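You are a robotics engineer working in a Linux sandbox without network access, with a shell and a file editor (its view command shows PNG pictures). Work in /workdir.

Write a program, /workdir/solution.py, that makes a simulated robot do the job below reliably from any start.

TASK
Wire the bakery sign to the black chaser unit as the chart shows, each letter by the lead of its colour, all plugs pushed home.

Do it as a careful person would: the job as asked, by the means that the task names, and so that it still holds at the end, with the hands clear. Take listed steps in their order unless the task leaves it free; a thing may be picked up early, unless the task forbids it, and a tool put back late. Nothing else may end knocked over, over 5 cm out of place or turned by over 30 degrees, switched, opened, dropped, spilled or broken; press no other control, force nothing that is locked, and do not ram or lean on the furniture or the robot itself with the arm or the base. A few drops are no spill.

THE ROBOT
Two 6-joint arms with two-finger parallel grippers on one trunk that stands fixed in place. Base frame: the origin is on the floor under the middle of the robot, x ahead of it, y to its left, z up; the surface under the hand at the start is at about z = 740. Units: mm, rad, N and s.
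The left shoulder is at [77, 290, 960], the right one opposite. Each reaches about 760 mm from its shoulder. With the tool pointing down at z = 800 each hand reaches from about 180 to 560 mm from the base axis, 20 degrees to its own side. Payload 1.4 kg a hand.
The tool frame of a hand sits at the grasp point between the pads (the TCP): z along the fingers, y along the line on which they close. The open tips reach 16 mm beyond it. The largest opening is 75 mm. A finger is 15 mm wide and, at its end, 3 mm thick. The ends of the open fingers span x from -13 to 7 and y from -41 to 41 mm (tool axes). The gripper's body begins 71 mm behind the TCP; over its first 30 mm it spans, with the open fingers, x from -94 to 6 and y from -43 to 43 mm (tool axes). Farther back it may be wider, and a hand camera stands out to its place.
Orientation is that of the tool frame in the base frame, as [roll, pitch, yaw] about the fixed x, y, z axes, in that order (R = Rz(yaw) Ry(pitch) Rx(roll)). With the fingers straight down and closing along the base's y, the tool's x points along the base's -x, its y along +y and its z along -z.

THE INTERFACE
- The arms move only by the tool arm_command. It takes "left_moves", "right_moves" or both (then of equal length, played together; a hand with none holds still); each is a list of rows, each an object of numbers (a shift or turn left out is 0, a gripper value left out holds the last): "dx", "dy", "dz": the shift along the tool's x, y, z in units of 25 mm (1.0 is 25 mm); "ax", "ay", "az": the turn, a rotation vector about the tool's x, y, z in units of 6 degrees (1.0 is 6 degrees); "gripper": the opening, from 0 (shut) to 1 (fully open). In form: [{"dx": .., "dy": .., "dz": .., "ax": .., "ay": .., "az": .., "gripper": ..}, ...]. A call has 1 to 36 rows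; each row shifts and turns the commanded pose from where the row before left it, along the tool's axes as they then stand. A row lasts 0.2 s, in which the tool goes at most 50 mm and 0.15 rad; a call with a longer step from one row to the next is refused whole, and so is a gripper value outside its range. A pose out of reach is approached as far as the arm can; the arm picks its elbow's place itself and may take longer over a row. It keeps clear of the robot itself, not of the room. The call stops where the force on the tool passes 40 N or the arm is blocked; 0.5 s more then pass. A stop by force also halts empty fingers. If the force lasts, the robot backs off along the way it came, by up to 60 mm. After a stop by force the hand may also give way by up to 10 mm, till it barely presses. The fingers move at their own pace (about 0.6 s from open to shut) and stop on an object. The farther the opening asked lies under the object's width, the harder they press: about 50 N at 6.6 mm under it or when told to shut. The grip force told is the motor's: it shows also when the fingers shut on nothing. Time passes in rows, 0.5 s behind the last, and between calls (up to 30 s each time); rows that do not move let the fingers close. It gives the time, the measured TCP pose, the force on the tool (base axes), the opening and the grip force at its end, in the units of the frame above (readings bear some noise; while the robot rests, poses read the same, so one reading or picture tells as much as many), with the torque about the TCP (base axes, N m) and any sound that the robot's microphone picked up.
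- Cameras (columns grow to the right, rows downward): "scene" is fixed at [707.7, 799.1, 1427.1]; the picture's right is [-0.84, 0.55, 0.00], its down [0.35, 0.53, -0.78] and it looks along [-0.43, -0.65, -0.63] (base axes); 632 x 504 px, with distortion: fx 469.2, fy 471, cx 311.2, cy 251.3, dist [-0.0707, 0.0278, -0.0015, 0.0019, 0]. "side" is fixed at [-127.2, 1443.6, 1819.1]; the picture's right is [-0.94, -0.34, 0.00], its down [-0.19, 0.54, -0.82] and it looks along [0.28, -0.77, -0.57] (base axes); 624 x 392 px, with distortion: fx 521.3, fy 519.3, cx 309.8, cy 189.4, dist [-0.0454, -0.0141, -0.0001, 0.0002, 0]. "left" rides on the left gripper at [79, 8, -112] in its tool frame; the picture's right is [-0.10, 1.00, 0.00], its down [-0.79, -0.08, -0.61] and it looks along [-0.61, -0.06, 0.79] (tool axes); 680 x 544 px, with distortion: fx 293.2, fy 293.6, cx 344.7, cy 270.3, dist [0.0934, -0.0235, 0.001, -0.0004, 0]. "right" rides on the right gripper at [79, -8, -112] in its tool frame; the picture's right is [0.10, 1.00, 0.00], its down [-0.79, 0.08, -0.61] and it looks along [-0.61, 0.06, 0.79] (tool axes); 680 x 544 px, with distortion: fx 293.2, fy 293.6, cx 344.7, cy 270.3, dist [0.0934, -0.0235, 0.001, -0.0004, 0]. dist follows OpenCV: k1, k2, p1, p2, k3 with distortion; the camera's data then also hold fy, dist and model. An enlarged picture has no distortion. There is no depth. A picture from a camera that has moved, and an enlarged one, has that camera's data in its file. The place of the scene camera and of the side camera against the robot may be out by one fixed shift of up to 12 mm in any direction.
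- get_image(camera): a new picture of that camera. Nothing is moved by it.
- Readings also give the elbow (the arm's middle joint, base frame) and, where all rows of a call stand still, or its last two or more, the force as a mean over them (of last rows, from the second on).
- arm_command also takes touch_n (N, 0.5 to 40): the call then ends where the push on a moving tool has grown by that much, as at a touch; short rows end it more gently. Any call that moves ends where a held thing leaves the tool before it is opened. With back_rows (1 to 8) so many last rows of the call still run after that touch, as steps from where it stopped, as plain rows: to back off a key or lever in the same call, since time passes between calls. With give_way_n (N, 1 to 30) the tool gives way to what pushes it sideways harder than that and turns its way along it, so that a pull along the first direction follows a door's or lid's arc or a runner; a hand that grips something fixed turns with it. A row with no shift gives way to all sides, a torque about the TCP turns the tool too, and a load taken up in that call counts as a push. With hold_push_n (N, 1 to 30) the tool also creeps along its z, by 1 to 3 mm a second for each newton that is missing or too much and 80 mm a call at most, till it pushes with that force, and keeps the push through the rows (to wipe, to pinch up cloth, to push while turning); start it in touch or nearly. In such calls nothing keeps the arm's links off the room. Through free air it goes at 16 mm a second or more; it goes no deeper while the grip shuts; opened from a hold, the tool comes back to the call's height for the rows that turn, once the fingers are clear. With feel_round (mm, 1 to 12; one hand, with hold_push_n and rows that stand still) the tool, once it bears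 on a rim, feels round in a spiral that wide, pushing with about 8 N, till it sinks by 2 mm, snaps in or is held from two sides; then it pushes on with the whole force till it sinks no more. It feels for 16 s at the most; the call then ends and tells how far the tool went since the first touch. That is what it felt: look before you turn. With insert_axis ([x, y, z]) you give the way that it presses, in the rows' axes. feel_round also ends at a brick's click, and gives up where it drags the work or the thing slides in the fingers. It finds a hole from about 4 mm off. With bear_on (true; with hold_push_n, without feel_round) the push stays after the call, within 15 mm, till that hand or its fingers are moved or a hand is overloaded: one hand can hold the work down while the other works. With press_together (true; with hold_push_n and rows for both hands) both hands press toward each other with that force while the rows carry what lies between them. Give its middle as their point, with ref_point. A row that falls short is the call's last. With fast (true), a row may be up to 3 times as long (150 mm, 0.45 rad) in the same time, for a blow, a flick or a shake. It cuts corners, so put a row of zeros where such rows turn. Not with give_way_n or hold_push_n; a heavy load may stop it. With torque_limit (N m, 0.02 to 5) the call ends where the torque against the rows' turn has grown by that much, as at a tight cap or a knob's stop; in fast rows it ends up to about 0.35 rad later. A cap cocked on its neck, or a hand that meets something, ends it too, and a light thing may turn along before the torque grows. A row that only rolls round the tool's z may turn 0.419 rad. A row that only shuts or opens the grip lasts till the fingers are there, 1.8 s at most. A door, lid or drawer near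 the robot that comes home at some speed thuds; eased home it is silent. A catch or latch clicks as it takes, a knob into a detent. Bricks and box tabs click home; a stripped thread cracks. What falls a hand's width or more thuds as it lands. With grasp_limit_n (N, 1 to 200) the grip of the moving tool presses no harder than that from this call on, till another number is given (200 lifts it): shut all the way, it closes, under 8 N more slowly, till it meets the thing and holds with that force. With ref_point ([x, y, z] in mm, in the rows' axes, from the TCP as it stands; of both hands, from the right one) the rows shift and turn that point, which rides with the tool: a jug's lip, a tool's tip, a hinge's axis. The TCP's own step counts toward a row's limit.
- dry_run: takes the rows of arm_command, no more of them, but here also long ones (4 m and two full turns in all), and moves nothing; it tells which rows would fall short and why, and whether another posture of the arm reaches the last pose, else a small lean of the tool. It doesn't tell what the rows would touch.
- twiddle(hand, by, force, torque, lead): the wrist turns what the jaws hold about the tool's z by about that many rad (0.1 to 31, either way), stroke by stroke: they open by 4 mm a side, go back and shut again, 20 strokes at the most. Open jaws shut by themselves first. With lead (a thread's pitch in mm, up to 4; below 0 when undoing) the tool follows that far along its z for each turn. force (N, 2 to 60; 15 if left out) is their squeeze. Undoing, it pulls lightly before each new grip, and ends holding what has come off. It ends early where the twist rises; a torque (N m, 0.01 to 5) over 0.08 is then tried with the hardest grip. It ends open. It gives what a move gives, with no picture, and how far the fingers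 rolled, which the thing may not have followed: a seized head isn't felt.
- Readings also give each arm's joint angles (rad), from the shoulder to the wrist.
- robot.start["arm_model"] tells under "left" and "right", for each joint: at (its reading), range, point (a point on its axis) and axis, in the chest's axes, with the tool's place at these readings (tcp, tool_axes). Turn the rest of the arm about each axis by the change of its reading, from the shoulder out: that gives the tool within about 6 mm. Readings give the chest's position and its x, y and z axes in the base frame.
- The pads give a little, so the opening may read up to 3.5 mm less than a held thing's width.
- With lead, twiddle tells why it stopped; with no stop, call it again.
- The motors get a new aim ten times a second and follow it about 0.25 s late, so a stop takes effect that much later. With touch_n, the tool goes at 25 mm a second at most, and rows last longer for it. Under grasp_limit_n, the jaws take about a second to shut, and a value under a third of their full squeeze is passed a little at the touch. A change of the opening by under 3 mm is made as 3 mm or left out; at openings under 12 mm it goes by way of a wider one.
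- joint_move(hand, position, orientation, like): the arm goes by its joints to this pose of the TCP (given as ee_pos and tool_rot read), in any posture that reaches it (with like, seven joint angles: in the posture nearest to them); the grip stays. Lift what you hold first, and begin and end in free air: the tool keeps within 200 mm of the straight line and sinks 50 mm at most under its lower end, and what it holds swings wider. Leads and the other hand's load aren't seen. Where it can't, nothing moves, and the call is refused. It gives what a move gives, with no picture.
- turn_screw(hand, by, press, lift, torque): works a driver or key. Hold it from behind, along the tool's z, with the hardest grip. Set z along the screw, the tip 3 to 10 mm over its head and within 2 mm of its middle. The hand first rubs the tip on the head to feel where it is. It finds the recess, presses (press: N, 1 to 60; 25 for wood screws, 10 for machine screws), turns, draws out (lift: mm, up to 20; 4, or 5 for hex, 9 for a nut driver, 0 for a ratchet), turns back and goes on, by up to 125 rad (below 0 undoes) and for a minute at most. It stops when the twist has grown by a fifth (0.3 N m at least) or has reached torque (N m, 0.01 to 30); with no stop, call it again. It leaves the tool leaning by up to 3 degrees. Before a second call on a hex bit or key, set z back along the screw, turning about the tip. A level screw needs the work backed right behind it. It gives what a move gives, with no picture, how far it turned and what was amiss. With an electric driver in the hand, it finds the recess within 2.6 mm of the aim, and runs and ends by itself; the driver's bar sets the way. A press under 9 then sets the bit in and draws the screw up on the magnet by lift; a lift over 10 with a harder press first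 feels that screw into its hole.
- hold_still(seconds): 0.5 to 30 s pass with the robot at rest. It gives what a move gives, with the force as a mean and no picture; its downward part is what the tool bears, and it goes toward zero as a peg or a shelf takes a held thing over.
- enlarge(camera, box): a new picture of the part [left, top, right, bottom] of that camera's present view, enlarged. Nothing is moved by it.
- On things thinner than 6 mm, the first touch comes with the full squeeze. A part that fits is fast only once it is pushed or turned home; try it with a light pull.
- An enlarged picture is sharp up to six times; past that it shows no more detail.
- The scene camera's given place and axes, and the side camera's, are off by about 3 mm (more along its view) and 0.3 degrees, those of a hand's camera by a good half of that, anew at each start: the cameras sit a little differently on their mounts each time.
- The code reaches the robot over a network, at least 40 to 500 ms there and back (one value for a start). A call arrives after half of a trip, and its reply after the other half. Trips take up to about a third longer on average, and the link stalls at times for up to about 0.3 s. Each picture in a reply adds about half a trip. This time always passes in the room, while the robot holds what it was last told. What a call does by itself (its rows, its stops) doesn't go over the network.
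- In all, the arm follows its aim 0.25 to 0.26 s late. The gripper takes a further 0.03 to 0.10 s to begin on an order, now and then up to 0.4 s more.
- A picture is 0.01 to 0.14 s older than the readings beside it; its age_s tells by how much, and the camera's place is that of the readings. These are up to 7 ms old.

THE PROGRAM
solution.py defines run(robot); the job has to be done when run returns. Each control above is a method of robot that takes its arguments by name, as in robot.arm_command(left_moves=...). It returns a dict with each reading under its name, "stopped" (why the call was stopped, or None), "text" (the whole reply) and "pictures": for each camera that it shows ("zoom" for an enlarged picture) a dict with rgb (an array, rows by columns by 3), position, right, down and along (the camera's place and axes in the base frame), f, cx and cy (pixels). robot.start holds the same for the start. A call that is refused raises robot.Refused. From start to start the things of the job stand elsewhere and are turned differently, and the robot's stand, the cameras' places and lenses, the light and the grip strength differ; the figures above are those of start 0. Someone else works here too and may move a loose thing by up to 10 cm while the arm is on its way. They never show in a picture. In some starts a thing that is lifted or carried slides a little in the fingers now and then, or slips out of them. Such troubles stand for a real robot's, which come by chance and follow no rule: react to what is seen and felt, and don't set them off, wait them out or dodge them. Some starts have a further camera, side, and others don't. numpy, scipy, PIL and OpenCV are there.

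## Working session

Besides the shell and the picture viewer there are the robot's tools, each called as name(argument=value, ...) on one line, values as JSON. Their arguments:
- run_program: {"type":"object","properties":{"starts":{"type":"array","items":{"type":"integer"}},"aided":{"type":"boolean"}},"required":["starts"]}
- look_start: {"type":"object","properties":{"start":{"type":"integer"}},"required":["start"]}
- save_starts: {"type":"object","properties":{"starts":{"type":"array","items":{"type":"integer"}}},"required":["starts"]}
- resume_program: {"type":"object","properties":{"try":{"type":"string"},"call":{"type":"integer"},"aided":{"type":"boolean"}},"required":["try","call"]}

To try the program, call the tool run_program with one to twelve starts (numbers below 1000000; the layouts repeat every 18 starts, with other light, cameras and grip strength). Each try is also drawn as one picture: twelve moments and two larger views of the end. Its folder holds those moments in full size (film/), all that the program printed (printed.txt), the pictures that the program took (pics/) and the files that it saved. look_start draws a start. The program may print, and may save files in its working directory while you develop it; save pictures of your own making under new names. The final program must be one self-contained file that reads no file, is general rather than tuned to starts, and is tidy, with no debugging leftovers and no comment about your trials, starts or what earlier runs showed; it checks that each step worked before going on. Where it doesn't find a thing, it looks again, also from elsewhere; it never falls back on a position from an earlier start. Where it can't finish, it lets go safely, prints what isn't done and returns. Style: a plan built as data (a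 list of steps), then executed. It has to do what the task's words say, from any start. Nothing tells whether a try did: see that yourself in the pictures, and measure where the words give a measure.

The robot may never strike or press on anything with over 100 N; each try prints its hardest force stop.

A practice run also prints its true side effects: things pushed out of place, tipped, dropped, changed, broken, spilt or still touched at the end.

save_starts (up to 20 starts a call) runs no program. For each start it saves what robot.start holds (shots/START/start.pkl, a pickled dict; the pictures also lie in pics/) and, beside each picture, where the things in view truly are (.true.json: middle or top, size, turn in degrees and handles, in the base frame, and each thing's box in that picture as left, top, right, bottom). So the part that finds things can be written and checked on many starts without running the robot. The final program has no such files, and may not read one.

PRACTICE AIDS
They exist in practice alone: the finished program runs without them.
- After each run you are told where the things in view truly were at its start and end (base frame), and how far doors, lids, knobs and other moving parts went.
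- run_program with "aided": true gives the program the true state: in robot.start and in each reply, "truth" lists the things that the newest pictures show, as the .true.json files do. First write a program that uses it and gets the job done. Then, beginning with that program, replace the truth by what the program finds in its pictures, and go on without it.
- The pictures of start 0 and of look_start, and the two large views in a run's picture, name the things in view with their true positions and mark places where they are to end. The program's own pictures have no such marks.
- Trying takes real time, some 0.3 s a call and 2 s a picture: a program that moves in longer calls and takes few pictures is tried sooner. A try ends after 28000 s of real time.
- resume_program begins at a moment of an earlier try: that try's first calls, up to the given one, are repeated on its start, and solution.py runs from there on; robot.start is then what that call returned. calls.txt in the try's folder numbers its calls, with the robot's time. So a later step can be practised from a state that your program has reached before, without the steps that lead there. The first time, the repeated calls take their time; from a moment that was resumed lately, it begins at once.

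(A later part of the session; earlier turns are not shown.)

```bash
cd /workdir && cat cp.py | head -40; python3 cp.py 3 520 042_start204:447,450,457,459,511,554 && for d in runs/037* runs/038* runs/042*; do echo $d; grep -E "=====|insert " $d/log.txt | awk '/=====/{s=$5" "$9} /insert/ && /sign/{printf "%s %s; ", s, $3}' ; echo; done
```

```text
"""cp.py cols width RUN:call,call-call ... -> v/m.png"""
import pickle,cv2,sys,glob,montage
ims=[];tags=[]
for spec in sys.argv[3:]:
    run,calls=spec.split(':'); a,b=run.split('_') if '_' in run else (run,'')
    d=pickle.load(open(glob.glob('runs/%s_start%s/rec.pkl'%(a,b or '*'))[0],'rb'))
    for c in calls.split(','):
        for i in range(int(c.split('-')[0]),int(c.split('-')[-1])+1):
            r=d['calls'][i-1][2]
            for cam,p in (r.get('pictures') or {}).items():
                ims.append(cv2.cvtColor(cv2.imdecode(p['png'],1),cv2.COLOR_RGB2BGR)); tags.append('%s:%d %s'%(run,i,cam))
montage.montage(ims,'v/m.png',int(sys.argv[1]),int(sys.argv[2]),tags)Traceback (most recent call last):
  File "/workdir/cp.py", line 6, in <module>
    d=pickle.load(open(glob.glob('runs/%s_start%s/rec.pkl'%(a,b or '*'))[0],'rb'))
                       ~~~~~~~~~~~~~~~~~~~~~~~~~~~~~~~~~~~~~~~~~~~~~~~~~^^^
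IndexError: list index out of range
```

View /workdir/v/m.png

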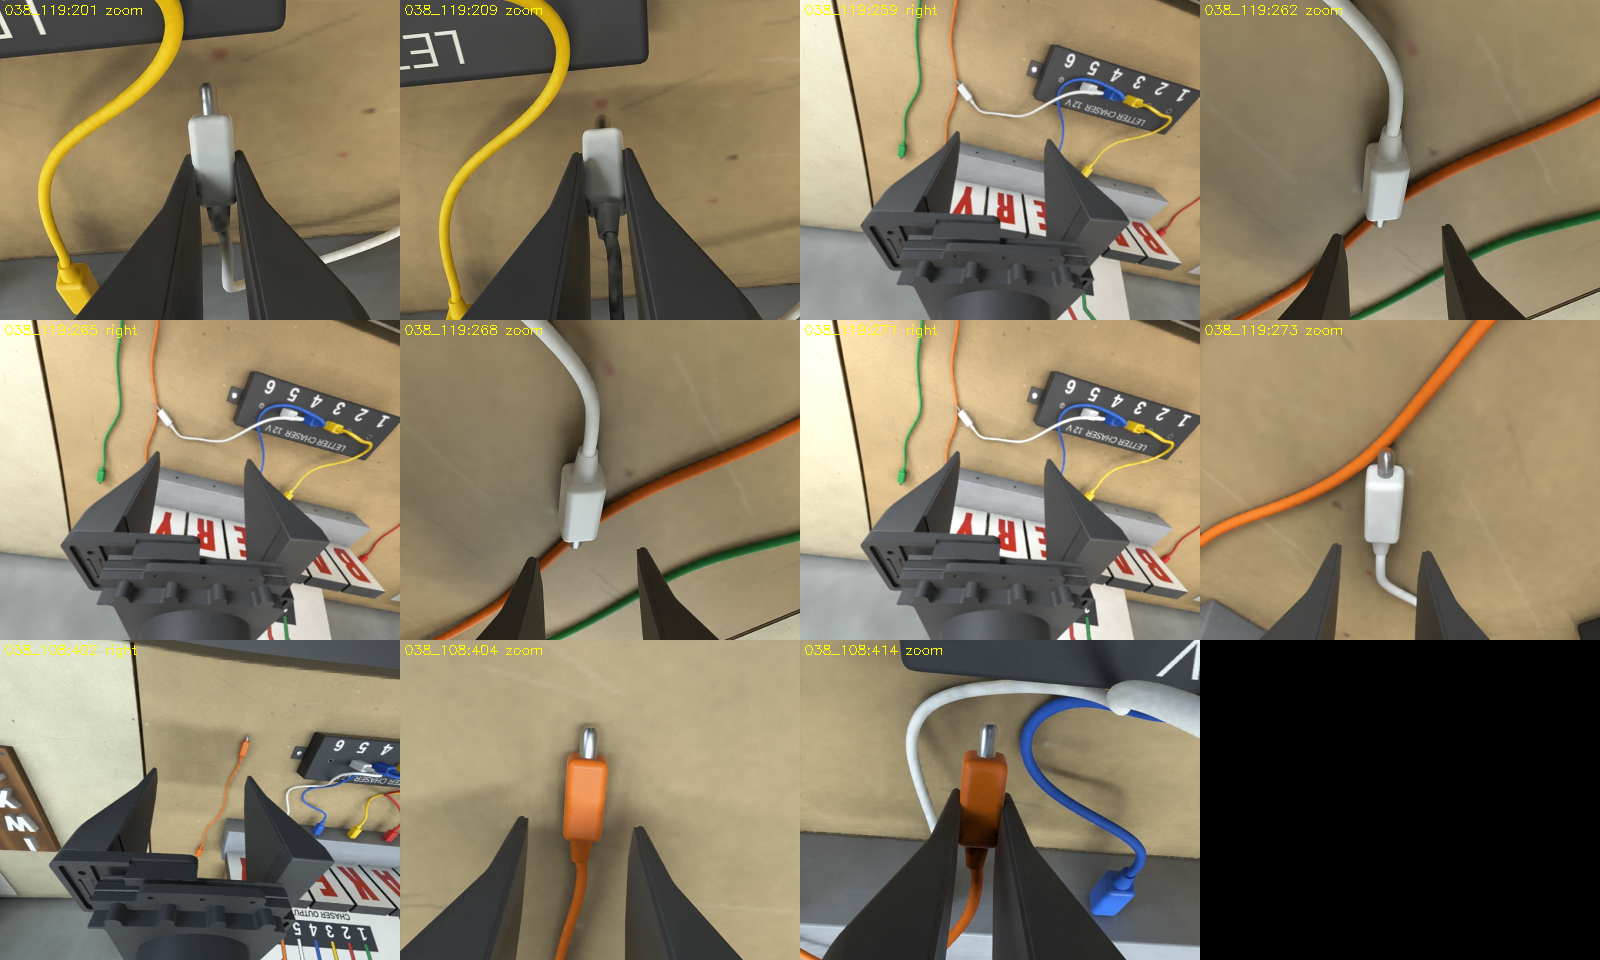

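```bash
cd /workdir && python3 cp.py 3 520 042_204:447,450,457,459,511,554 ; for d in runs/037* runs/038* runs/042*; do echo -n "$d: "; grep -E "=====|insert " $d/log.txt | awk '/=====/{s=$5" "$9} /insert/ && /sign/{printf "%s %s; ", s, $3}' ; echo; done
```

```text
runs/037_start20: yellow K left; blue E left; blue E left; white R right; red A left; orange Y right; 
runs/037_start23: blue E right; yellow K left; white R right; red A left; green B left; orange Y right; 
runs/037_start3: yellow K left; blue E right; white R right; red A left; green B left; orange Y right; 
runs/037_start6: yellow K left; blue E left; white R left; red A left; green B left; orange Y left; orange Y left; 
runs/038_start108: yellow K left; blue E left; white R right; red A left; green B left; orange Y right; 
runs/038_start115: blue E right; yellow K right; white R right; red A right; green B left; orange Y right; 
runs/038_start117: yellow K left; blue E left; white R right; red A left; green B left; orange Y right; 
runs/038_start119: yellow K left; blue E right; white R left; red A left; green B left; orange Y right; 
runs/038_start120: yellow K left; blue E left; white R right; red A left; green B left; orange Y right; 
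runs/038_start122: yellow K left; blue E left; white R left; red A left; green B left; orange Y left; 
runs/042_start201: yellow K left; blue E right; white R right; red A left; green B left; orange Y right; 
runs/042_start204: yellow K left; blue E left; white R left; red A left; green B left; orange Y left; orange Y left; orange Y left; orange Y right; 
runs/042_start211: yellow K left; blue E left; white R right; red A left; green B left; orange Y right; 
runs/042_start213: blue E right; yellow K right; white R right; red A right; green B left; orange Y right; 
runs/042_start214: yellow K left; blue E left; white R left; red A left; green B left; orange Y right; 
runs/042_start215: yellow K left; blue E left; white R right; red A left; green B left; orange Y right; 
```

View /workdir/v/m.png

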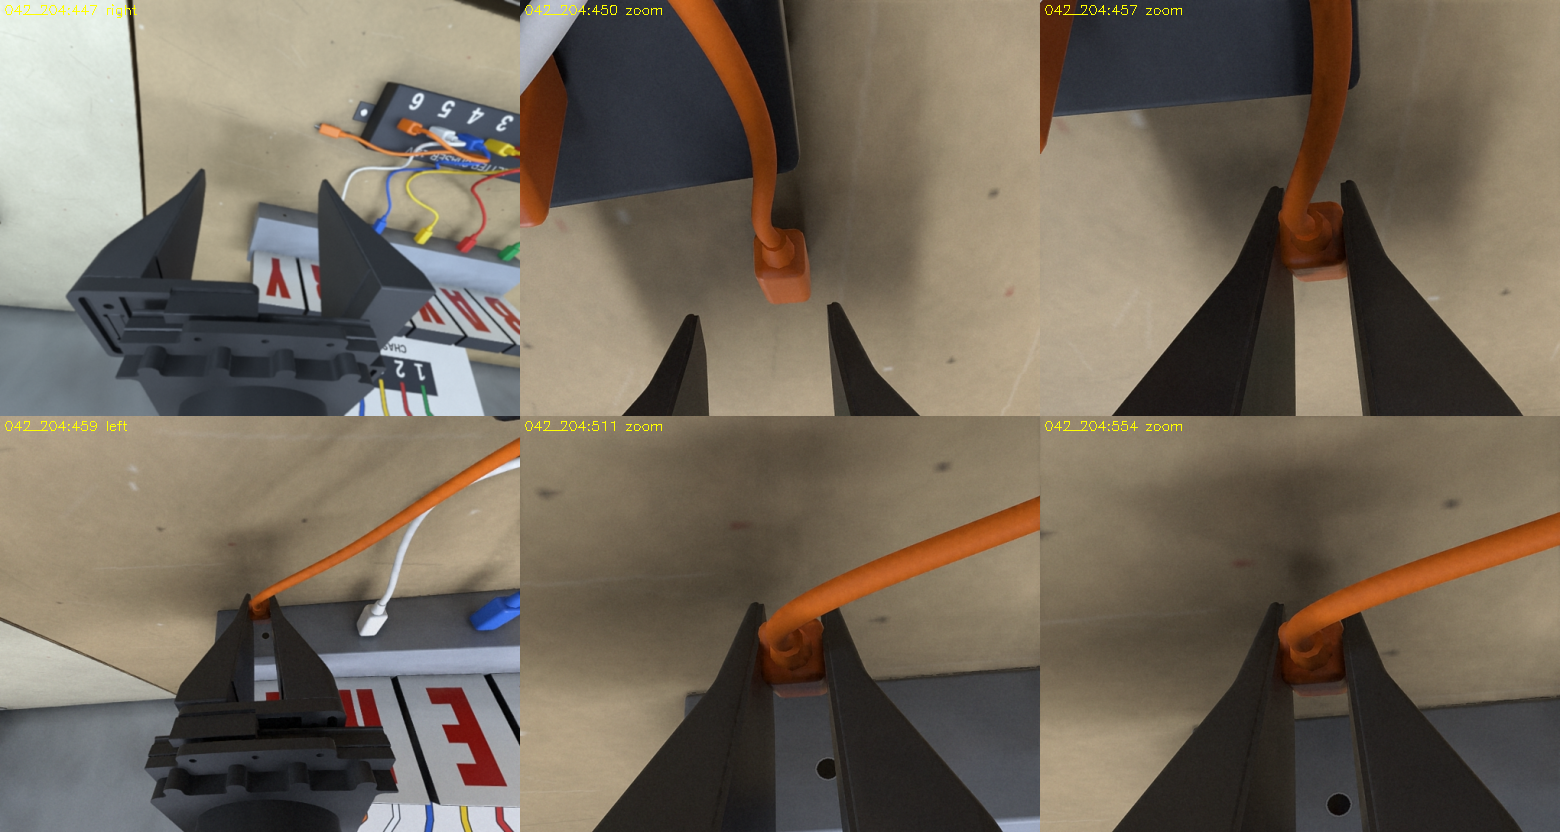

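```bash
cd /workdir && cat src/40_plug.py
```

```text
# ---------------------------------------------------------------- a plug, and its pose from its colour and outline

# A plug's frame lies amid its body: x toward the pin, y and z across the flats.
BODY = np.array([13.9, 6.37, 6.37])
ROUNDING = 2.2
PIN_END, PIN_RADIUS = 23.0, 2.7
PIN_RINGS = np.array([[20.8, PIN_RADIUS], [PIN_END, 1.35]])
RELIEF_END, RELIEF_RADII = -23.0, (4.25, 3.0)
CORNERS = np.array([[i, j, k] for i in (-1, 1) for j in (-1, 1) for k in (-1, 1)], float)
BENCH_TONE = np.array([1.14, 1.0, 0.74])
HUES = {"red": (0, 11), "orange": (24, 9), "yellow": (48, 11), "green": (137, 35), "blue": (221, 25)}
COLOURS = list(HUES) + ["white"]


def units(vectors):
    return vectors / np.linalg.norm(vectors, axis=-1, keepdims=True)


def ramp(values, low, high):
    return np.clip((values - low) / (high - low), 0, 1)


def bench_colour(rgb):
    """The colour that the bench top has in a picture."""
    pixels = rgb[::3, ::3].reshape(-1, 3).astype(np.float32)
    ratios = pixels / (pixels[:, 1:2] + 1) / BENCH_TONE
    tan = (np.abs(ratios - 1).max(1) < 0.14) & (pixels[:, 1] > 60)
    return np.median(pixels[tan], axis=0) if tan.sum() > 200 else 150 * BENCH_TONE


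def tint(view, colour, shaded=False):
    """For each pixel how well it fits a lead's colour, from 0 to 1."""
    rgb = cv2.GaussianBlur(view.rgb.astype(np.float32), (0, 0), 0.7) * view.arm.balance.astype(np.float32)
    hue, strength, value = cv2.split(cv2.cvtColor(rgb, cv2.COLOR_RGB2HSV))
    light = value / np.float32((bench_colour(view.rgb) * view.arm.balance).max())
    if colour == "white":
        return ramp(strength, 0.26, 0.16) * ramp(light, *((0.3, 0.45) if shaded else (0.5, 0.8)))
    middle, width = HUES[colour]
    least = 0.45 if colour in ("orange", "yellow") else 0.25
    vivid = np.maximum(ramp(strength, least, least + 0.2), ramp(strength * light, least, least + 0.25))
    return ramp(np.abs(wrapped(hue - middle)), 1.4 * width, 0.8 * width) * vivid * ramp(value, 12, 30)


def sample(image, pixels):
    table = pixels.reshape(-1, pixels.shape[-2], 2).astype(np.float32)
    return cv2.remap(image, table, None, cv2.INTER_LINEAR, borderMode=cv2.BORDER_REPLICATE).astype(np.float32)


def behind_body(points, eye, margin):
    """Whether the line of sight through each point crosses the plug's body (all in the plug's frame)."""
    rays = points - eye
    rays = np.where(np.abs(rays) < 1e-9, 1e-9, rays)
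    a, b = (-BODY - margin - eye) / rays, (BODY + margin - eye) / rays
    return np.minimum(a, b).max(-1) < np.maximum(a, b).min(-1)


def outline(eye):
    """Points of a plug's outline as seen from eye, their outward normals, and which of them are the pin's."""
    corners = CORNERS * (BODY - ROUNDING)
    sight = unit(-eye)
    across = unit(np.cross(sight, np.eye(3)[np.abs(sight).argmin()]))
    drawn = (corners - eye) @ np.array([across, np.cross(sight, across)]).T / ((corners - eye) @ sight)[:, None]
    ring = corners[cv2.convexHull(drawn.astype(np.float32), returnPoints=False).ravel()]
    ahead = np.roll(ring, -1, 0)
    sides = units(np.cross(ahead - ring, ring - eye))
    sides *= np.sign((sides * ring).sum(1))[:, None]
    side = unit(np.cross(X, eye))
    points, normals = [], []
    for a, b, normal, before in zip(ring, ahead, sides, np.roll(sides, 1, 0)):
        shares = np.linspace(0, 1, int(np.linalg.norm(np.cross(b - a, sight)) / 1.2) + 2)
        for place, out in [(a, unit(normal + before))] + [(a + share * (b - a), normal) for share in shares]:
            place = place + ROUNDING * out
            stem = RELIEF_RADII[0] if place[0] < 0 else PIN_RADIUS if eye[0] > BODY[0] else -1
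            if abs(out[0]) < 0.3 or abs(side @ place) > stem + 0.6:
                points.append(place)
                normals.append(out)
    body = len(points)
    for sign in (-1, 1):
        for x in np.arange(RELIEF_END + 1, -BODY[0], 1.2):
            points.append(X * x + sign * side * np.interp(-x, (BODY[0], -RELIEF_END), RELIEF_RADII))
            normals.append(sign * side)
    relief = len(points)
    for sign in (-1, 1):
        for x in np.arange(BODY[0] + 1, PIN_RINGS[0, 0], 1.0):
            points.append(X * x + sign * side * PIN_RADIUS)
            normals.append(sign * side)
    out = unit(np.cross(side, X * PIN_END - eye))
    out *= np.sign(out[0])
    for swing in (-1.2, -0.6, -0.3, -0.1, 0.1, 0.3, 0.6, 1.2):
        normal = unit(out + swing * side)
        outward = normal - X * normal[0]
        x, radius = PIN_RINGS[(PIN_RINGS @ [normal[0], np.linalg.norm(outward)]).argmax()]
        points.append(X * x + radius * unit(outward))
        normals.append(normal)
    points, normals, index = np.array(points), np.array(normals), np.arange(len(points))
    free = (index < body) | ~behind_body(points, eye, 0.0)
    return points[free], normals[free], (index >= relief)[free]


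def match_plug(view, tinted, pose, shifts, band, rear=-99.0):
    """For some shifts of a pose, how well the plug's colour ends at its outline, from a place on its axis forward."""
    points, normals, pin = outline(apply(inv(pose), view.pose[:3, 3]))
    used = ~pin & (points[:, 0] > rear)
    if not used.any():
        return np.zeros(len(shifts))
    points, normals = points[used], normals[used]
    lengthwise = np.abs(normals[:, 0]) > 0.5 * np.abs(normals[:, 0]).max()
    weights = np.where(lengthwise, 0.45 / lengthwise.sum(), 0.55 / max(1, (~lengthwise).sum()))
    stem = np.outer([-20, -23, -26, 22, 25, 28] if rear < RELIEF_END else [], X)
    probes = np.vstack([points - band * normals, points + band * normals, stem])
    weights = np.r_[weights, -weights, np.sign(stem[:, 0]) * -0.08]
    return sample(tinted, view.pixels(apply(pose, probes) + shifts[:, None])) @ weights / (1 + 0.04 * len(stem))


def match_pin(view, pose, shifts, band):
    """For some shifts of a pose, how well the pin ends where it stops standing out from what lies behind."""
    eye = apply(inv(pose), view.pose[:3, 3])
    points, normals, pin = outline(eye)
    end = pin & (normals[:, 0] > 0.3)
    if not end.any():
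        return np.zeros(len(shifts))
    side = unit(np.cross(X, eye))
    ground = [X * x + side * out for x in (PIN_END - 1, PIN_END + 2) for out in (-4.2, 4.2)]
    probes = np.vstack([points[end] - band * normals[end], points[end] + band * normals[end], ground])
    colours = sample(view.rgb, view.pixels(apply(pose, probes) + shifts[:, None]))
    behind = np.median(colours[:, -4:], axis=1, keepdims=True)
    shade = np.log((colours[:, :-4] + 15) / (behind + 15))
    odd = ramp(np.abs(shade.mean(2)) + 2 * np.ptp(shade, axis=2), 0.15, 0.4)
    return odd[:, :end.sum()].mean(1) - odd[:, end.sum():].mean(1)


def edge_offsets(view, tinted, points, normals, pin, reach):
    """How far along each normal the plug's edge lies (mm), and how sharp it is."""
    rays = points - view.pose[:3, 3]
    pixel = np.linalg.norm(rays.mean(0)) / view.lens[0, 0]
    steps = np.arange(-reach - 3 * pixel, reach + 3 * pixel, pixel / 2)
    along = units(np.cross(normals, rays))
    lines = shares = 0
    for shift in (-0.3, 0, 0.3):
        pixels = view.pixels((points + shift * along)[:, None] + steps[None, :, None] * normals[:, None])
        lines, shares = lines + sample(view.rgb, pixels) / 3, shares + sample(tinted, pixels) / 3
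    slope = np.linalg.norm(gaussian_filter1d(lines, 2.4, axis=1, order=1), axis=2)
    slope /= np.sqrt(gaussian_filter1d(lines.mean(2), 4, axis=1) + 20)
    fall = np.clip(-12 * gaussian_filter1d(shares, 5, axis=1, order=1), 0.05, 1)
    gate = np.where(pin[:, None], 1.0, fall)
    best = (slope * gate * np.exp(-0.5 * (steps / reach) ** 2))[:, 1:-1].argmax(1) + 1
    rows = np.arange(len(best))
    a, b, c = (slope[rows, best + k] for k in (-1, 0, 1))
    fraction = np.clip((a - c) / np.minimum(2 * (a - 2 * b + c), -1e-6), -1, 1)
    return steps[best] + fraction * pixel / 2, b * gate[rows, best] * view.shows(points, 4)


def beside_pads(points, eye):
    """Which points of a held plug's outline the fingers may cover (all in the tool's frame)."""
    corner = np.array([6.5, 0, 17]) - eye
    return (np.cross(corner, points - eye)[:, 1] < 0) & (np.abs(points[:, 1]) > 5)


def fit_plug(view, tinted, guess, spread, reaches=(1.5, 1.0, 0.6, 0.4, 0.4), tool=None):
    """The plug's pose near a guess that fits the edges in a view, and the share of its outline that was found."""
    pose = guess
    for reach in reaches:
        points, normals, pin = outline(apply(inv(pose), view.pose[:3, 3]))
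        if tool is not None:
            seen = ~beside_pads(apply(inv(tool) @ pose, points), apply(inv(tool), view.pose[:3, 3]))
            points, normals, pin = points[seen], normals[seen], pin[seen]
        misses, sharp = edge_offsets(view, tinted, apply(pose, points), normals @ pose[:3, :3].T, pin, reach)
        slopes, weights = np.c_[np.cross(points, normals), normals], ramp(sharp, 0.03, 0.15)
        gone = np.r_[turn_of(inv(guess) @ pose), apply(inv(guess), pose[:3, 3])]
        change = np.zeros(6)
        for scale in (1.0, 0.5, 0.25, 0.2, 0.2):
            trust = weights / (1 + ((misses - slopes @ change) / (scale * max(reach, 0.7))) ** 2) / (0.3 * reach) ** 2
            change = np.linalg.solve(slopes.T @ (slopes * trust[:, None]) + np.diag(spread ** -2.0),
                                     slopes.T @ (trust * misses) - gone / spread ** 2)
        pose = pose @ frame(change[3:], turn(change[:3]))
    return float(np.mean((weights > 0.2) & (np.abs(misses - slopes @ change) < 0.3))), pose


def grid(first, second, reach, step):
    steps = np.arange(-reach, reach + step / 2, step)
    return (steps[:, None, None] * first + steps[None, :, None] * second).reshape(-1, 3)


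def lying(place, direction):
    """A plug that lies flat with its pin toward a direction (degrees)."""
    return frame(place, turn(Z * np.radians(direction)))


def held(x, z, angle):
    """A plug between the pads, in the tool's frame; its pin is turned from the fingers' way toward the camera."""
    return frame([x, 0, z], turn(Y * np.radians(angle - 90)))


def held_angle(hold):
    return np.degrees(np.arctan2(hold[0, 0], hold[2, 0]))


def as_held(pose):
    """A plug's pose in the tool's frame once the pads have squared it up."""
    return held(pose[0, 3], pose[2, 3], held_angle(pose))


def match_lying(view, tinted, place, directions, reach):
    """The best match of a lying plug within reach of a place, as (score, pose)."""
    for shifts, band in ((grid(X, Y, reach, 2), 2.0), (grid(X, Y, 2.1, 0.7), 1.8)):
        scores = np.array([match_plug(view, tinted, lying(place, d), shifts, band) for d in directions])
        i, j = np.unravel_index(scores.argmax(), scores.shape)
        place, direction = place + shifts[j], directions[i]
        directions = direction + np.arange(-6, 7, 3)
    return float(scores.max()), lying(place, direction)


def resting_plug(view, tinted, flat, floor):
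    """The fit of a plug on the bench, as (quality, pose). If it does not lie flat, its cable has rolled or tipped it."""
    fits = [fit_plug(view, tinted, flat, np.array([0.01, 0.03, 0.1, 3, 3, 0.3]))]
    for roll, pitch in product((0, 22, 45, 68), (0, 12, 24, -10)) if fits[0][0] < 0.75 else ():
        pose = flat @ frame(axes=Rotation.from_euler("xy", (roll, -pitch), degrees=True).as_matrix())
        sight = pose[:3, 3] - view.pose[:3, 3]
        pose = moved(pose, sight / sight[2] * (floor + ROUNDING - apply(pose, CORNERS * (BODY - ROUNDING))[:, 2].min()))
        shifts = grid(X, Y, 4, 0.8)
        pose = moved(pose, shifts[match_plug(view, tinted, pose, shifts, 1.0).argmax()])
        quality, pose = fit_plug(view, tinted, pose, np.array([0.12, 0.08, 0.1, 1, 1, 1]), (2, 1.5, 1, 0.6, 0.4, 0.4))
        fits.append((quality * (quality > 0.8), pose))
    return max(fits, key=lambda fit: fit[0])


def lying_plugs(view, colour, height, allowed):
    """The plugs of a colour that a view shows lying at a height and at allowed places, as (score, pose), the best first."""
    tinted = tint(view, colour)
    ahead = view.pose[:3, 3] + 120 * view.pose[:3, 2]
    image, places = view.flat(np.r_[ahead[:2], height], X, Y, 330, 330, 1.0, tinted)
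    inside = cv2.distanceTransform((cv2.blur(image, (3, 3)) > 0.35).astype(np.uint8), cv2.DIST_L2, 5)
    inside = cv2.GaussianBlur(inside, (0, 0), 2.5)
    peaks = (inside == cv2.dilate(inside, disc(15))) & (inside > 2.2) & (inside < 13)
    spots = places[peaks][np.argsort(np.abs(inside[peaks] - 6))]
    found = []
    for spot in spots[allowed(spots)][:10]:
        score, plug = match_lying(view, tinted, spot, range(0, 360, 12), 12)
        if all(apart(plug, other)[0] > 10 for _, other in found):
            found.append((score, plug))
    return sorted(found, key=lambda match: -match[0])


def clutter(view, height):
    """Places on the bench that a view shows covered by something, as an array of points."""
    ahead = view.pose[:3, 3] + 120 * view.pose[:3, 2]
    image, places = view.flat(np.r_[ahead[:2], height], X, Y, 330, 330, 1.0)
    image = cv2.GaussianBlur(image, (0, 0), 0.8) + 4
    bench = bench_colour(view.rgb) + 4
    shade = np.log(image / bench)
    odd = (np.ptp(shade, axis=2) > 0.22) & (image.max(2) > 0.45 * bench.max())
    return places[::2, ::2][(cv2.blur(odd.astype(np.float32), (3, 3)) > 0.6)[::2, ::2] & view.shows(places[::2, ::2], 2)]


def held_plugs(view, colour, tool, guess, angles, reach):
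    """For each angle the score and the pose (in the tool's frame) of a held plug that is up to reach mm off a guess."""
    tinted = tint(view, colour, shaded=True)
    rear = 0.0 if colour == "white" and held_angle(guess) > 0 else -99.0
    sight = unit(apply(tool, guess[:3, 3]) - view.pose[:3, 3])
    steps = np.array(np.meshgrid(np.arange(-reach, reach, 0.45), (-4, -2, 0, 2, 4), np.linspace(-2.4, 2.4, 7))).reshape(3, -1).T
    shifts = steps @ [unit(np.cross(tool[:3, 1], sight)), sight, tool[:3, 1]]

    def scores(pose, shifts):
        return (match_plug(view, tinted, pose, shifts, 0.6, rear) + 0.3 * match_pin(view, pose, shifts, 0.6)) / 1.3

    fits = []
    for angle in angles:
        pose = tool @ held(guess[0, 3], guess[2, 3], angle)
        pose = moved(pose, shifts[(scores(pose, shifts) - 0.002 * steps[:, 1] ** 2 - 0.005 * steps[:, 2] ** 2).argmax()])
        quality, pose = fit_plug(view, tinted, pose, np.array([0.01, 0.006, 0.01, 2, 0.7, 2]), (0.6, 0.4, 0.4), tool)
        fits.append((0.75 * scores(pose, np.zeros((1, 3)))[0] + 0.25 * quality, inv(tool) @ pose))
    return fits
```

```bash
cd /workdir && cat dev.py replay.py; cat ew.py
```

```text
# ---- development only
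import pickle, time as _time, traceback as _tb
np.set_printoptions(precision=1, suppress=True, linewidth=200)
_LOG = []
RESUME = None
def log(*a):
    _LOG.append('%4d ' % len(REC.calls) + ' '.join(('%.2f' % x if isinstance(x, float) else str(x)) for x in a))
def _pack(r):
    r = dict(r)
    if r.get('pictures'): r['pictures'] = {c: dict(p, rgb=None, png=cv2.imencode('.png', p['rgb'])[1]) for c, p in r['pictures'].items()}
    return r
def _unpack(r):
    r = dict(r)
    if r.get('pictures'): r['pictures'] = {c: dict(p, rgb=cv2.imdecode(p['png'], 1)) for c, p in r['pictures'].items()}
    return r
class Recorder:
    def __init__(s, robot):
        s._r = robot; s.start = robot.start; s.Refused = robot.Refused; s.calls = []; s.old = []; s.time = 0
        if RESUME:
            d = pickle.load(open('/workdir/runs/%s/rec.pkl' % RESUME[0], 'rb')); s.start = d['start']; s.old = d['calls'][:RESUME[1]]
        s.truth = s.start.get('truth')
    def __getattr__(s, name):
        def call(**k):
            if len(s.calls) < len(s.old):
                n, k, r = s.old[len(s.calls)]
                assert n == name, 'replay diverged at %d: %s, not %s' % (len(s.calls) + 1, name, n)
                s.calls.append((n, k, r)); r = _unpack(r)
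            else:
                r = getattr(s._r, name)(**k)
                s.calls.append((name, k, _pack(r)))
            if r.get('truth') and r.get('pictures'): s.truth = r['truth']
            if 'time' in r: s.time = r['time']
            if r.get('stopped'): log('   [stopped: %s]' % r['stopped'])
            for line in r.get('text', '').split('\n'):
                if 'time' in r and line.split(':')[0] not in ('time', 'chest position', 'chest axes', 'stopped') and not line.startswith(('left_', 'right_', 'hardest press', 'stops so far', 'stopped in')) and 'joints allow' not in line: log('   [%s]' % line[:300])
            return r
        return call
    def save(s):
        pickle.dump(dict(start=s.start, calls=s.calls), open('rec.pkl', 'wb'))
        open('log.txt', 'w').write('\n'.join(_LOG) + '\n')
def wrap(fn):
    def run(robot):
        rec = Recorder(robot); globals()['REC'] = rec
        try: fn(rec)
        except Exception:
            log(_tb.format_exc()); print(_tb.format_exc()[-600:])
        finally: rec.save()
    return run
def true_plugs(colour):
    return sorted([t for t in REC.truth if t['name'] == colour + ' barrel plug'], key=lambda t: t['centre'][0])
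def box_round(view, point, mm):
    uv = view.pixels(point); half = max(57, mm * view.lens[0, 0] / np.linalg.norm(point - view.pose[:3, 3]))
    return [uv[0] - half, uv[1] - half * .8, uv[0] + half, uv[1] + half * .8]
def zoom(c, arm, point, mm):
    v = View(REC.start['pictures'][arm.name]); v.pose = arm.pose @ arm.eye @ arm.seat
    b = np.clip(box_round(v, np.array(point, float), mm), 0, [679, 543, 679, 543])
    return c.look(arm, b)
def aim(arm, eye, at, up=Z):
    """tool pose whose camera is at eye and looks at a point (12 degrees above the fingertips in the picture)"""
    z = unit(np.array(at, float) - eye); x = unit(np.cross(up, z)); y = np.cross(z, x)
    return frame(eye, np.array([x, y, z]).T) @ frame((0, 0, 0), turn(X * -0.35)) @ inv(arm.eye)
def st(arm, tag=''):
    p = arm.pose; e = Rotation.from_matrix(p[:3, :3] @ np.diag([-1., 1, -1])).as_euler('ZYX', degrees=True)
    log(tag, arm.name, p[:3, 3], e * [1, -1, 1], 'F', arm.force, 'w', arm.width)
def hd(H): return 'c %s g %.1f' % (H[:3, 3], held_angle(H))
def pd(c, P): Q = inv(c.rig) @ P; return 'rig %s h %.0f' % (Q[:3, 3], heading(Q[:3, 0]))
def truth_rig(c, colour):
    return [np.round(apply(inv(c.rig), t['centre'])) for t in true_plugs(colour)] if REC.truth else None
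def begin(robot):
    c = Job(robot)
    for a in c.arms.values(): c.park(a)
    first = c.find_rig()
    for a in [first] + [a for a in c.arms.values() if a is not first]:
        c.tour(a); c.park(a)
    return c, c.arms['left'], c.arms['right']

def tr(c, colour):
    c.robot.get_image(camera='scene')
    return ['%s %s' % (np.round(c.local(t['centre'])), t.get('turn_deg', t.get('turn', ''))) for t in true_plugs(colour)]
def tt(c, colour, cam='scene'):
    c.robot.get_image(camera=cam)
    log('   truth', [(t['centre'], t['tilt'], t['yaw']) for t in true_plugs(colour)])
STATS = []
final_run = run
def whole(robot):
    try: final_run(robot)
    finally: print(''.join(STATS)); log(''.join(STATS))
def switch(path):
    """Replays the recorded calls with an older build, then carries its state over to this one."""
    def go(robot):
        import importlib.util
        sp = importlib.util.spec_from_file_location('old', '/workdir/' + path); old = importlib.util.module_from_spec(sp); sp.loader.exec_module(old)
        old.REC, old.log, old.STATS = robot, log, STATS
        class Switch(BaseException): pass
        inner = old.Job.plug_in
        def plug_in(self, *a, **k):
            if len(robot.calls) >= RESUME[1]: raise Switch()
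            return inner(self, *a, **k)
        old.Job.plug_in = plug_in
        try: old.final_run(robot)
        except Switch: pass
        job = Wiring(robot); job.__dict__.update(old.JOB.__dict__); job.leads = [Lead(*l) for l in job.leads]
        for arm in job.arms.values(): arm.__class__ = Arm
        log('SWITCH'); STATS.append('|')
        try:
            for _ in range(3):
                for step in wiring_plan(job): execute(job, step)
                if not job.open_ends(): break
            job.withdraw(); print('open', job.open_ends())
        finally: print(''.join(STATS)); log(''.join(STATS))
    return go
import pickle, cv2, numpy as np, importlib.util, sys
class End(BaseException): pass
class Fake:
    class Refused(Exception): pass
    def __init__(s, folder, stop=None):
        d=pickle.load(open(folder+'/rec.pkl','rb')); s.start=d['start']; s.calls=d['calls']; s.i=0; s.stop=stop
    def __getattr__(s,name):
        def call(**k):
            if s.i>=len(s.calls) or (s.stop and s.i>=s.stop): raise End()
            n,kk,r=s.calls[s.i]; s.i+=1
            if n!=name: print('replay diverged at',s.i,n,name); raise End()
            return unpack(r)
        return call
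def unpack(r):
    r=dict(r)
    if r.get('pictures'): r['pictures']={c:dict(p,rgb=cv2.imdecode(p['png'],1)) for c,p in r['pictures'].items()}
    return r
def load(path):
    sp=importlib.util.spec_from_file_location('sol',path); m=importlib.util.module_from_spec(sp); sp.loader.exec_module(m); return m
def views(folder, m, errors=None):
    """All pictures of a run as Views with the arms' state, numbered by call."""
    f=Fake(folder); arms={n:m.Arm(n,f.start) for n in m.SIDE}; out={}
    if errors:
        for n in arms: arms[n].errors=errors[n]
    for i,(n,k,r) in enumerate(f.calls):
        if 'left_ee_pos' in r:
            for a in arms.values(): a.read(r)
        if r.get('pictures') and k.get('camera') in arms:
            r=unpack(r); v=m.View(list(r['pictures'].values())[0]); a=arms[k['camera']]
            v.arm,v.parts=a,a.error_motions(a.joints); v.pose=a.camera(v)[0]; v.truth=r.get('truth'); v.tools={n:b.pose for n,b in arms.items()}; v.width=a.width; v.zoom=n=='enlarge'
            out[i+1]=v
    return out
def save(name,im): cv2.imwrite(name,np.clip(im,0,255).astype(np.uint8)[...,::-1] if im.ndim==3 else np.clip(im,0,255).astype(np.uint8))
run = wrap(whole)
```

```bash
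cd /workdir && awk '/=====.*orange.*letter/{f=1} /check the plugs/{f=0} f' runs/037_start6/log.txt | cut -c1-150 | head -60; echo; awk '/=====.*orange.*letter/{f=1} /check the plugs/{f=0} f' runs/038_start122/log.txt | cut -c1-150 | head -30; echo; for d in runs/03[4-9]* runs/04*; do grep -hE "insert |face:|snap|in hand" $d/log.txt | awk -v d=$d '/in hand/{s=$4} /insert/{e=$4} /face:/{printf "%s:%s(%s) ", substr(e,1,1), $6, s}'; echo; done
```

```text
 558 ===== plug the orange lead into letter Y t=1088
 567    [heard: pop]
 570 in hand 0.70 c [-6.6 -1.3 20.5] g 27.3 tip [ 3.9 -1.4 40.9] guess c [-4.  0. 20.] g 24.0
 570 landing [  95.  -264.5  -29.6] 25
 574 in hand 0.73 c [-7.4 -1.1 22.5] g 27.4 tip [ 3.2 -1.2 42.9] guess c [-6.6 -1.3 20.5] g 27.3
 576 insert right chaser spin 84
 581 face: last 1.4 light 1.8 pressed 2.5 [ 9.4 -1.8] [ 2.5  9.8 -2.9] [-0.7 -1.1 11.9]
 584 peck [0.  1.5] landed [0.8 1.7] gain 3.3 [5.7 2.8 1.4]
 585    shove 13: depth 5.6 [7.4 0.9 1.3] 12.10
 586    [heard: snap]
 586    shove 17: depth 8.5 [10.3  1.6  2. ] 12.10
 591 survey right orange [('0.99', 'rig [  52.3 -182.6  -29.6] h -90'), ('0.51', 'rig [ 46.5 -55.3 -29.6] h 117')] []
 591 take left Take(way=1, tilt=22, roll=0, back=4.6, opening=30, skew=0)
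 594 close look 0.99 q 0.85 rig [  52.2 -188.   -29.1] h -88 moved [-0.  -5.4  0.5]
 599 shut 12.60 off [-3.7 -0.3  0.1]
 602 in hand 0.59 c [-6.7  0.1 15.3] g -68.1 tip [-28.1   0.1  23.9] guess c [-7.3  0.  15.1] g -68.1
 604 insert left sign spin 0
 610 face: last 8.2 light 8.5 pressed 11.1 [5.8 0.3] [11.1  9.   1.1] [-18.3  12.8   1. ]
 613 peck [ 0. -1.] landed [ 1.2 -1.6] gain 0.0 [11.1  3.3 -3.3]
 616 peck [-0.5 -0.5] landed [ 0.2 -1.4] gain 0.4 [11.4  2.1 -1.8]
 619 peck [-0.5  0.2] landed [ 0.6 -0.7] gain 0.5 [11.6  3.1 -1.3]
 622 peck [-1.   0.2] landed [-0.3 -0.1] gain 0.2 [11.3  2.2 -1.2]
 625 peck [-1.  -2.5] landed [-1.7 -3.6] gain 0.1 [11.2  1.3 -7.8]
 628 peck [-1.5 -1.5] landed [-1.3  0.6] gain 0.5 [11.6  1.2  0.2]
 631 peck [-1.5 -1.8] landed [-2.3 -1.7] gain 0.3 [11.4 -0.1 -3.1]
 634 peck [ 0.2 -3.2] landed [0.9 2.4] gain 3.0 [14.1  4.9  4.2]
 635    shove 13: depth 3.7 [12.2  3.2  2.7] 12.10
 636    shove 16: depth 3.7 [12.2  3.3  3.4] 12.10
 637    shove 19: depth 4.4 [12.9  3.2  3.5] 12.10
 638    shove 21: depth 4.5 [13.   3.1  3.7] 12.10
 639    shove 22: depth 5.4 [13.9  3.5  2. ] 12.10
 640    shove 23: depth 6.0 [14.5  3.   2.8] 12.10
 649 in hand 0.64 c [-5.6 -0.3 12.1] g -57.6 tip [-25.1  -0.3  24.4] guess c [-6.7  0.1 15.3] g -68.1
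 651 insert left sign spin 0
 656 face: last 4.4 light 5.5 pressed 7.8 [7.9 1.4] [ 7.8 10.6  2.4] [-4.9 -4.8 -0.3]
 659 peck [ 0.  -0.8] landed [2.3 0.3] gain 4.0 [11.8  4.1  2.3]
 660    [heard: snap]
 660    shove 13: depth 9.5 [15.   3.1  0.6] 12.10

 467 ===== plug the orange lead into letter Y t=960
 469 survey right orange [('0.98', 'rig [  46.8 -193.   -29.6] h -92'), ('0.52', 'rig [ 56.7 -42.5 -29.6] h -83'), ('0.51', 'rig [ 58.3  17.3 -29.6] h
 469 take left Take(way=1, tilt=22, roll=0, back=4.6, opening=30, skew=0)
 472 close look 1.00 q 0.97 rig [  45.7 -197.   -29.4] h -92 moved [-1.1 -4.   0.3]
 477 shut 12.40 off [-0.   2.  -1.1]
 480 in hand 0.61 c [-8.5  2.  12.6] g -68.3 tip [-29.9   2.   21.1] guess c [-9.8  0.  15.1] g -68.1
 482 insert left sign spin -12
 487 face: last -1.7 light -0.7 pressed 1.3 [ 6.7 -0.5] [ 1.3  6.9 -0. ] [-21.2  11.   -0.1]
 490 peck [0.  0.2] landed [0.8 0.7] gain 4.0 [5.3 1.1 1.7]
 491    [heard: snap]
 491    shove 13: depth 9.1 [8.4 0.9 1.2] 12.10

c:0.8(0.90) s:0.4(0.70) c:0.2(0.85) s:1.6(0.70) c:-3.7(0.88) s:-5.6(0.31) c:0.2(0.84) s:-0.2(0.72) c:1.8(0.93) s:2.1(0.71) c:0.6(0.79) s:6.1(0.54) s:-23.6(0.71) s:8.4(0.91) 
c:2.2(0.74) s:0.3(0.71) c:2.4(0.92) s:3.2(0.70) c:-1.6(0.74) s:-2.2(0.46) c:1.5(0.85) s:0.8(0.75) c:1.5(0.81) s:-0.2(0.68) c:0.9(0.76) s:0.4(0.70) 
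c:0.9(0.82) s:1.4(0.63) c:1.6(0.67) s:1.7(0.74) c:3.0(0.63) s:-4.0(0.52) c:1.0(0.78) s:4.3(0.70) c:0.2(0.90) s:0.7(0.73) c:0.5(0.78) s:-2.8(0.68) 
c:1.2(0.94) s:2.8(0.72) c:-1.0(0.70) s:1.9(0.67) c:-2.5(0.80) s:-1.5(0.24) c:2.5(0.89) s:2.9(0.92) c:1.2(0.90) s:3.5(0.73) c:1.8(0.81) s:-2.0(0.65) 
c:1.6(0.93) s:-1.2(0.58) c:1.3(0.98) s:-2.6(0.73) 
c:3.3(0.87) s:3.5(0.59) c:1.9(0.88) s:12.1(0.56) s:4.8(0.72) c:0.4(0.66) s:1.0(0.20) c:2.5(0.91) s:2.2(0.68) c:0.2(0.95) s:3.1(0.68) c:1.1(0.76) s:4.3(0.88) 
c:1.3(0.73) s:0.3(0.73) c:1.4(0.80) s:1.5(0.52) c:1.2(0.76) s:1.4(0.57) c:2.8(0.89) s:-1.5(0.71) c:1.0(0.90) s:-0.8(0.71) c:-0.4(0.81) s:0.0(0.71) 
c:3.6(0.88) s:3.8(0.70) c:3.3(0.78) s:4.1(0.74) c:-0.6(0.76) s:0.2(0.54) c:0.7(0.82) s:4.3(0.72) c:1.1(0.87) s:3.7(0.72) c:1.5(0.77) s:-2.0(0.64) 
c:0.8(0.87) s:1.7(0.81) c:2.2(0.95) s:2.3(0.70) c:2.0(0.68) s:-1.0(0.47) c:1.4(0.78) s:3.9(0.70) c:2.1(0.67) s:4.4(0.63) c:1.4(0.83) s:-0.3(0.79) 
c:2.1(0.92) s:-1.2(0.63) c:2.0(0.99) s:0.5(0.69) c:1.8(0.85) s:1.0(0.52) s:2.9(0.23) s:3.5(0.66) c:0.9(0.76) s:2.7(0.75) c:1.4(0.72) s:1.7(0.72) c:1.7(0.95) s:-0.4(0.63) 
c:2.4(0.69) s:4.4(0.63) c:0.7(0.94) s:3.2(0.77) c:-0.8(0.70) s:3.2(0.57) c:1.3(0.78) s:2.5(0.76) c:1.0(0.87) s:3.5(0.73) c:0.9(0.77) s:3.2(0.88) 
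c:1.3(0.74) s:4.1(0.64) c:2.0(0.72) s:1.0(0.73) c:1.1(0.68) s:-1.2(0.46) c:1.3(0.77) s:2.0(0.69) c:2.6(0.86) s:1.0(0.69) c:1.3(0.79) s:2.2(0.82) 
c:1.5(0.93) s:0.2(0.75) s:0.1(0.57) c:1.3(0.83) c:1.1(0.86) s:2.5(0.49) c:0.9(0.78) s:-1.8(0.70) s:2.2(0.74) c:-0.7(0.69) s:-3.6(0.58) c:1.1(0.79) s:-0.3(0.65) 
c:2.9(0.78) s:0.6(0.64) s:-0.8(0.69) c:2.7(0.96) s:2.6(0.72) c:1.8(0.98) s:2.6(0.96) c:1.4(0.63) s:0.6(0.59) c:1.3(0.84) s:-17.6(0.52) s:-14.2(0.52) s:-6.6(0.41) c:1.3(0.66) s:0.6(0.54) s:0.7(0.93) 
c:0.8(0.91) s:-0.5(0.64) c:1.1(0.70) s:3.1(0.54) c:1.5(0.84) s:1.4(0.72) c:2.9(0.74) s:2.4(0.68) 
c:1.5(0.82) s:4.0(0.60) c:1.9(0.70) s:1.4(0.54) c:2.1(0.86) s:3.7(0.73) c:2.4(0.66) s:5.6(0.49) c:4.4(0.81) c:1.1(0.90) s:5.3(0.88) c:2.1(0.72) s:2.9(0.67) s:8.8(0.76) 
c:-0.9(0.78) c:0.5(0.87) s:0.4(0.75) c:1.7(0.74) s:4.4(0.60) s:7.6(0.83) c:-3.0(0.74) c:1.4(0.66) s:0.9(0.51) c:1.3(0.77) s:0.9(0.73) c:1.6(0.75) c:0.1(0.74) s:-1.8(0.63) c:-10.3(0.71) c:2.3(0.71) c:2.0(0.79) c:1.7(0.76) c:1.3(0.83) c:1.7(0.79) c:1.0(0.77) c:1.1(0.77) c:2.5(0.78) c:1.9(0.75) c:1.5(0.76) c:1.5(0.76) c:1.3(0.80) c:1.5(0.76) c:1.3(0.76) c:1.3(0.75) c:1.5(0.81) c:1.8(0.80) c:2.1(0.77) c:1.2(0.76) 
c:1.1(0.94) c:2.0(0.73) s:2.2(0.69) c:0.7(0.77) s:0.1(0.70) c:0.3(0.66) s:-1.4(0.32) c:2.0(0.78) c:2.4(0.83) s:2.7(0.59) c:1.5(0.93) s:1.7(0.69) c:1.7(0.90) c:-0.2(0.73) s:-1.1(0.70) 
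c:1.3(0.91) c:-0.7(0.93) s:3.5(0.77) c:-0.8(0.79) s:0.8(0.85) c:1.0(0.85) c:-0.7(0.69) s:0.5(0.41) c:2.6(0.91) s:1.5(0.72) c:0.5(0.89) c:3.1(0.90) s:2.8(0.70) c:0.6(0.86) s:-2.0(0.85) 
c:0.3(0.93) s:0.8(0.64) c:1.0(0.78) c:3.8(0.98) s:5.0(0.68) c:-2.7(0.73) s:3.4(0.72) c:0.3(0.96) c:2.3(0.78) s:2.3(0.71) c:2.2(0.85) s:1.5(0.70) c:-1.2(0.90) c:1.8(0.73) s:8.5(0.59) s:5.5(0.64) 
c:1.4(0.86) s:-1.2(0.65) c:2.7(0.87) s:3.2(0.63) c:2.2(0.78) s:4.3(0.51) c:0.9(0.74) s:0.0(0.68) c:0.1(0.96) s:2.3(0.68) c:-0.8(0.76) s:-1.6(0.57) 
c:3.3(0.77) c:3.4(0.52) c:3.9(0.56) c:-0.4(0.80) c:-0.5(0.79) s:-0.6(0.79) c:0.7(0.81) s:2.0(0.67) c:3.4(0.73) s:2.4(0.51) c:0.6(0.77) s:1.8(0.69) c:0.1(0.88) s:2.9(0.72) c:0.6(0.87) s:-0.1(0.72) 
c:0.9(0.92) s:1.9(0.74) c:0.9(0.76) s:4.6(0.69) c:-0.4(0.86) s:-3.5(0.54) c:0.3(0.71) s:1.2(0.81) c:-0.1(0.94) s:1.5(0.70) c:1.6(0.74) s:-0.1(0.72) 
c:1.7(0.85) s:-5.3(0.55) c:2.8(0.95) s:1.7(0.51) c:2.4(0.83) s:6.3(0.49) c:1.9(0.79) s:3.7(0.97) c:2.1(0.95) s:3.3(0.72) c:2.0(0.75) s:0.2(0.65) 
c:1.2(0.65) s:2.3(0.63) c:1.2(0.77) s:3.7(0.63) c:0.7(0.62) s:4.4(0.62) c:3.0(0.80) s:4.2(0.79) c:2.8(0.70) s:0.0(0.30) c:2.3(0.83) s:0.7(0.92) 
c:0.4(0.89) s:0.0(0.61) c:1.2(0.76) s:0.0(0.62) c:-0.3(0.74) s:-0.6(0.47) c:1.2(0.79) s:0.9(0.75) c:1.2(0.70) s:3.3(0.73) c:1.6(0.77) s:-0.7(0.61) 
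c:1.7(0.85) s:-5.3(0.55) c:2.8(0.95) s:1.7(0.51) c:2.4(0.83) s:6.3(0.49) 
c:1.7(0.85) s:-5.3(0.55) c:2.8(0.95) s:1.7(0.51) c:2.4(0.83) s:6.3(0.49) c:1.9(0.79) s:3.7(0.97) c:2.1(0.95) s:3.3(0.72) c:2.0(0.75) s:0.2(0.65) c:1.6(0.92) 
c:1.7(0.85) s:-5.3(0.55) c:2.8(0.95) s:1.7(0.51) c:2.4(0.83) s:6.3(0.49) c:3.3(0.80) s:2.9(0.71) c:1.1(0.93) s:3.7(0.74) c:1.2(0.79) s:-0.4(0.60) 
c:0.9(0.77) s:-0.4(0.70) c:2.5(0.84) s:2.0(0.64) c:-1.4(0.69) s:1.0(0.56) c:2.3(0.93) s:0.9(0.63) c:0.8(0.70) s:1.2(0.67) c:1.7(0.91) s:-0.8(0.70) 
c:1.1(0.81) s:2.5(0.63) c:1.2(0.89) s:2.3(0.55) c:-0.8(0.74) s:2.0(0.48) c:2.2(0.92) s:0.1(0.61) c:1.6(0.92) s:1.9(0.58) c:1.7(0.80) s:8.9(0.47) s:9.0(0.48) s:9.2(0.47) s:1.2(0.72) 
c:1.3(0.91) s:3.3(0.74) c:1.8(0.87) s:3.5(0.75) c:1.3(0.66) s:0.2(0.57) c:3.0(0.93) s:-0.8(0.66) c:1.1(0.65) s:1.3(0.66) c:3.4(0.84) s:-1.1(0.89) 
c:1.7(0.77) s:3.3(0.68) c:2.4(0.89) s:3.0(0.71) c:0.0(0.72) s:2.6(0.30) c:2.1(0.73) s:1.5(0.72) c:2.1(0.87) s:3.3(0.67) c:0.8(0.77) s:1.2(0.86) 
c:0.4(0.91) s:0.4(0.61) c:1.2(0.85) s:0.5(0.59) c:-0.0(0.69) s:-0.8(0.50) c:1.1(0.69) s:3.1(0.68) c:0.7(0.82) s:2.5(0.59) c:0.6(0.79) s:2.2(0.88) 
c:1.6(0.71) s:1.8(0.70) c:2.0(0.92) s:3.4(0.74) c:1.9(0.86) s:2.0(0.48) c:1.3(0.80) s:-0.1(0.73) c:1.7(0.76) s:5.3(0.69) c:0.2(0.72) s:-0.3(0.78) 
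```

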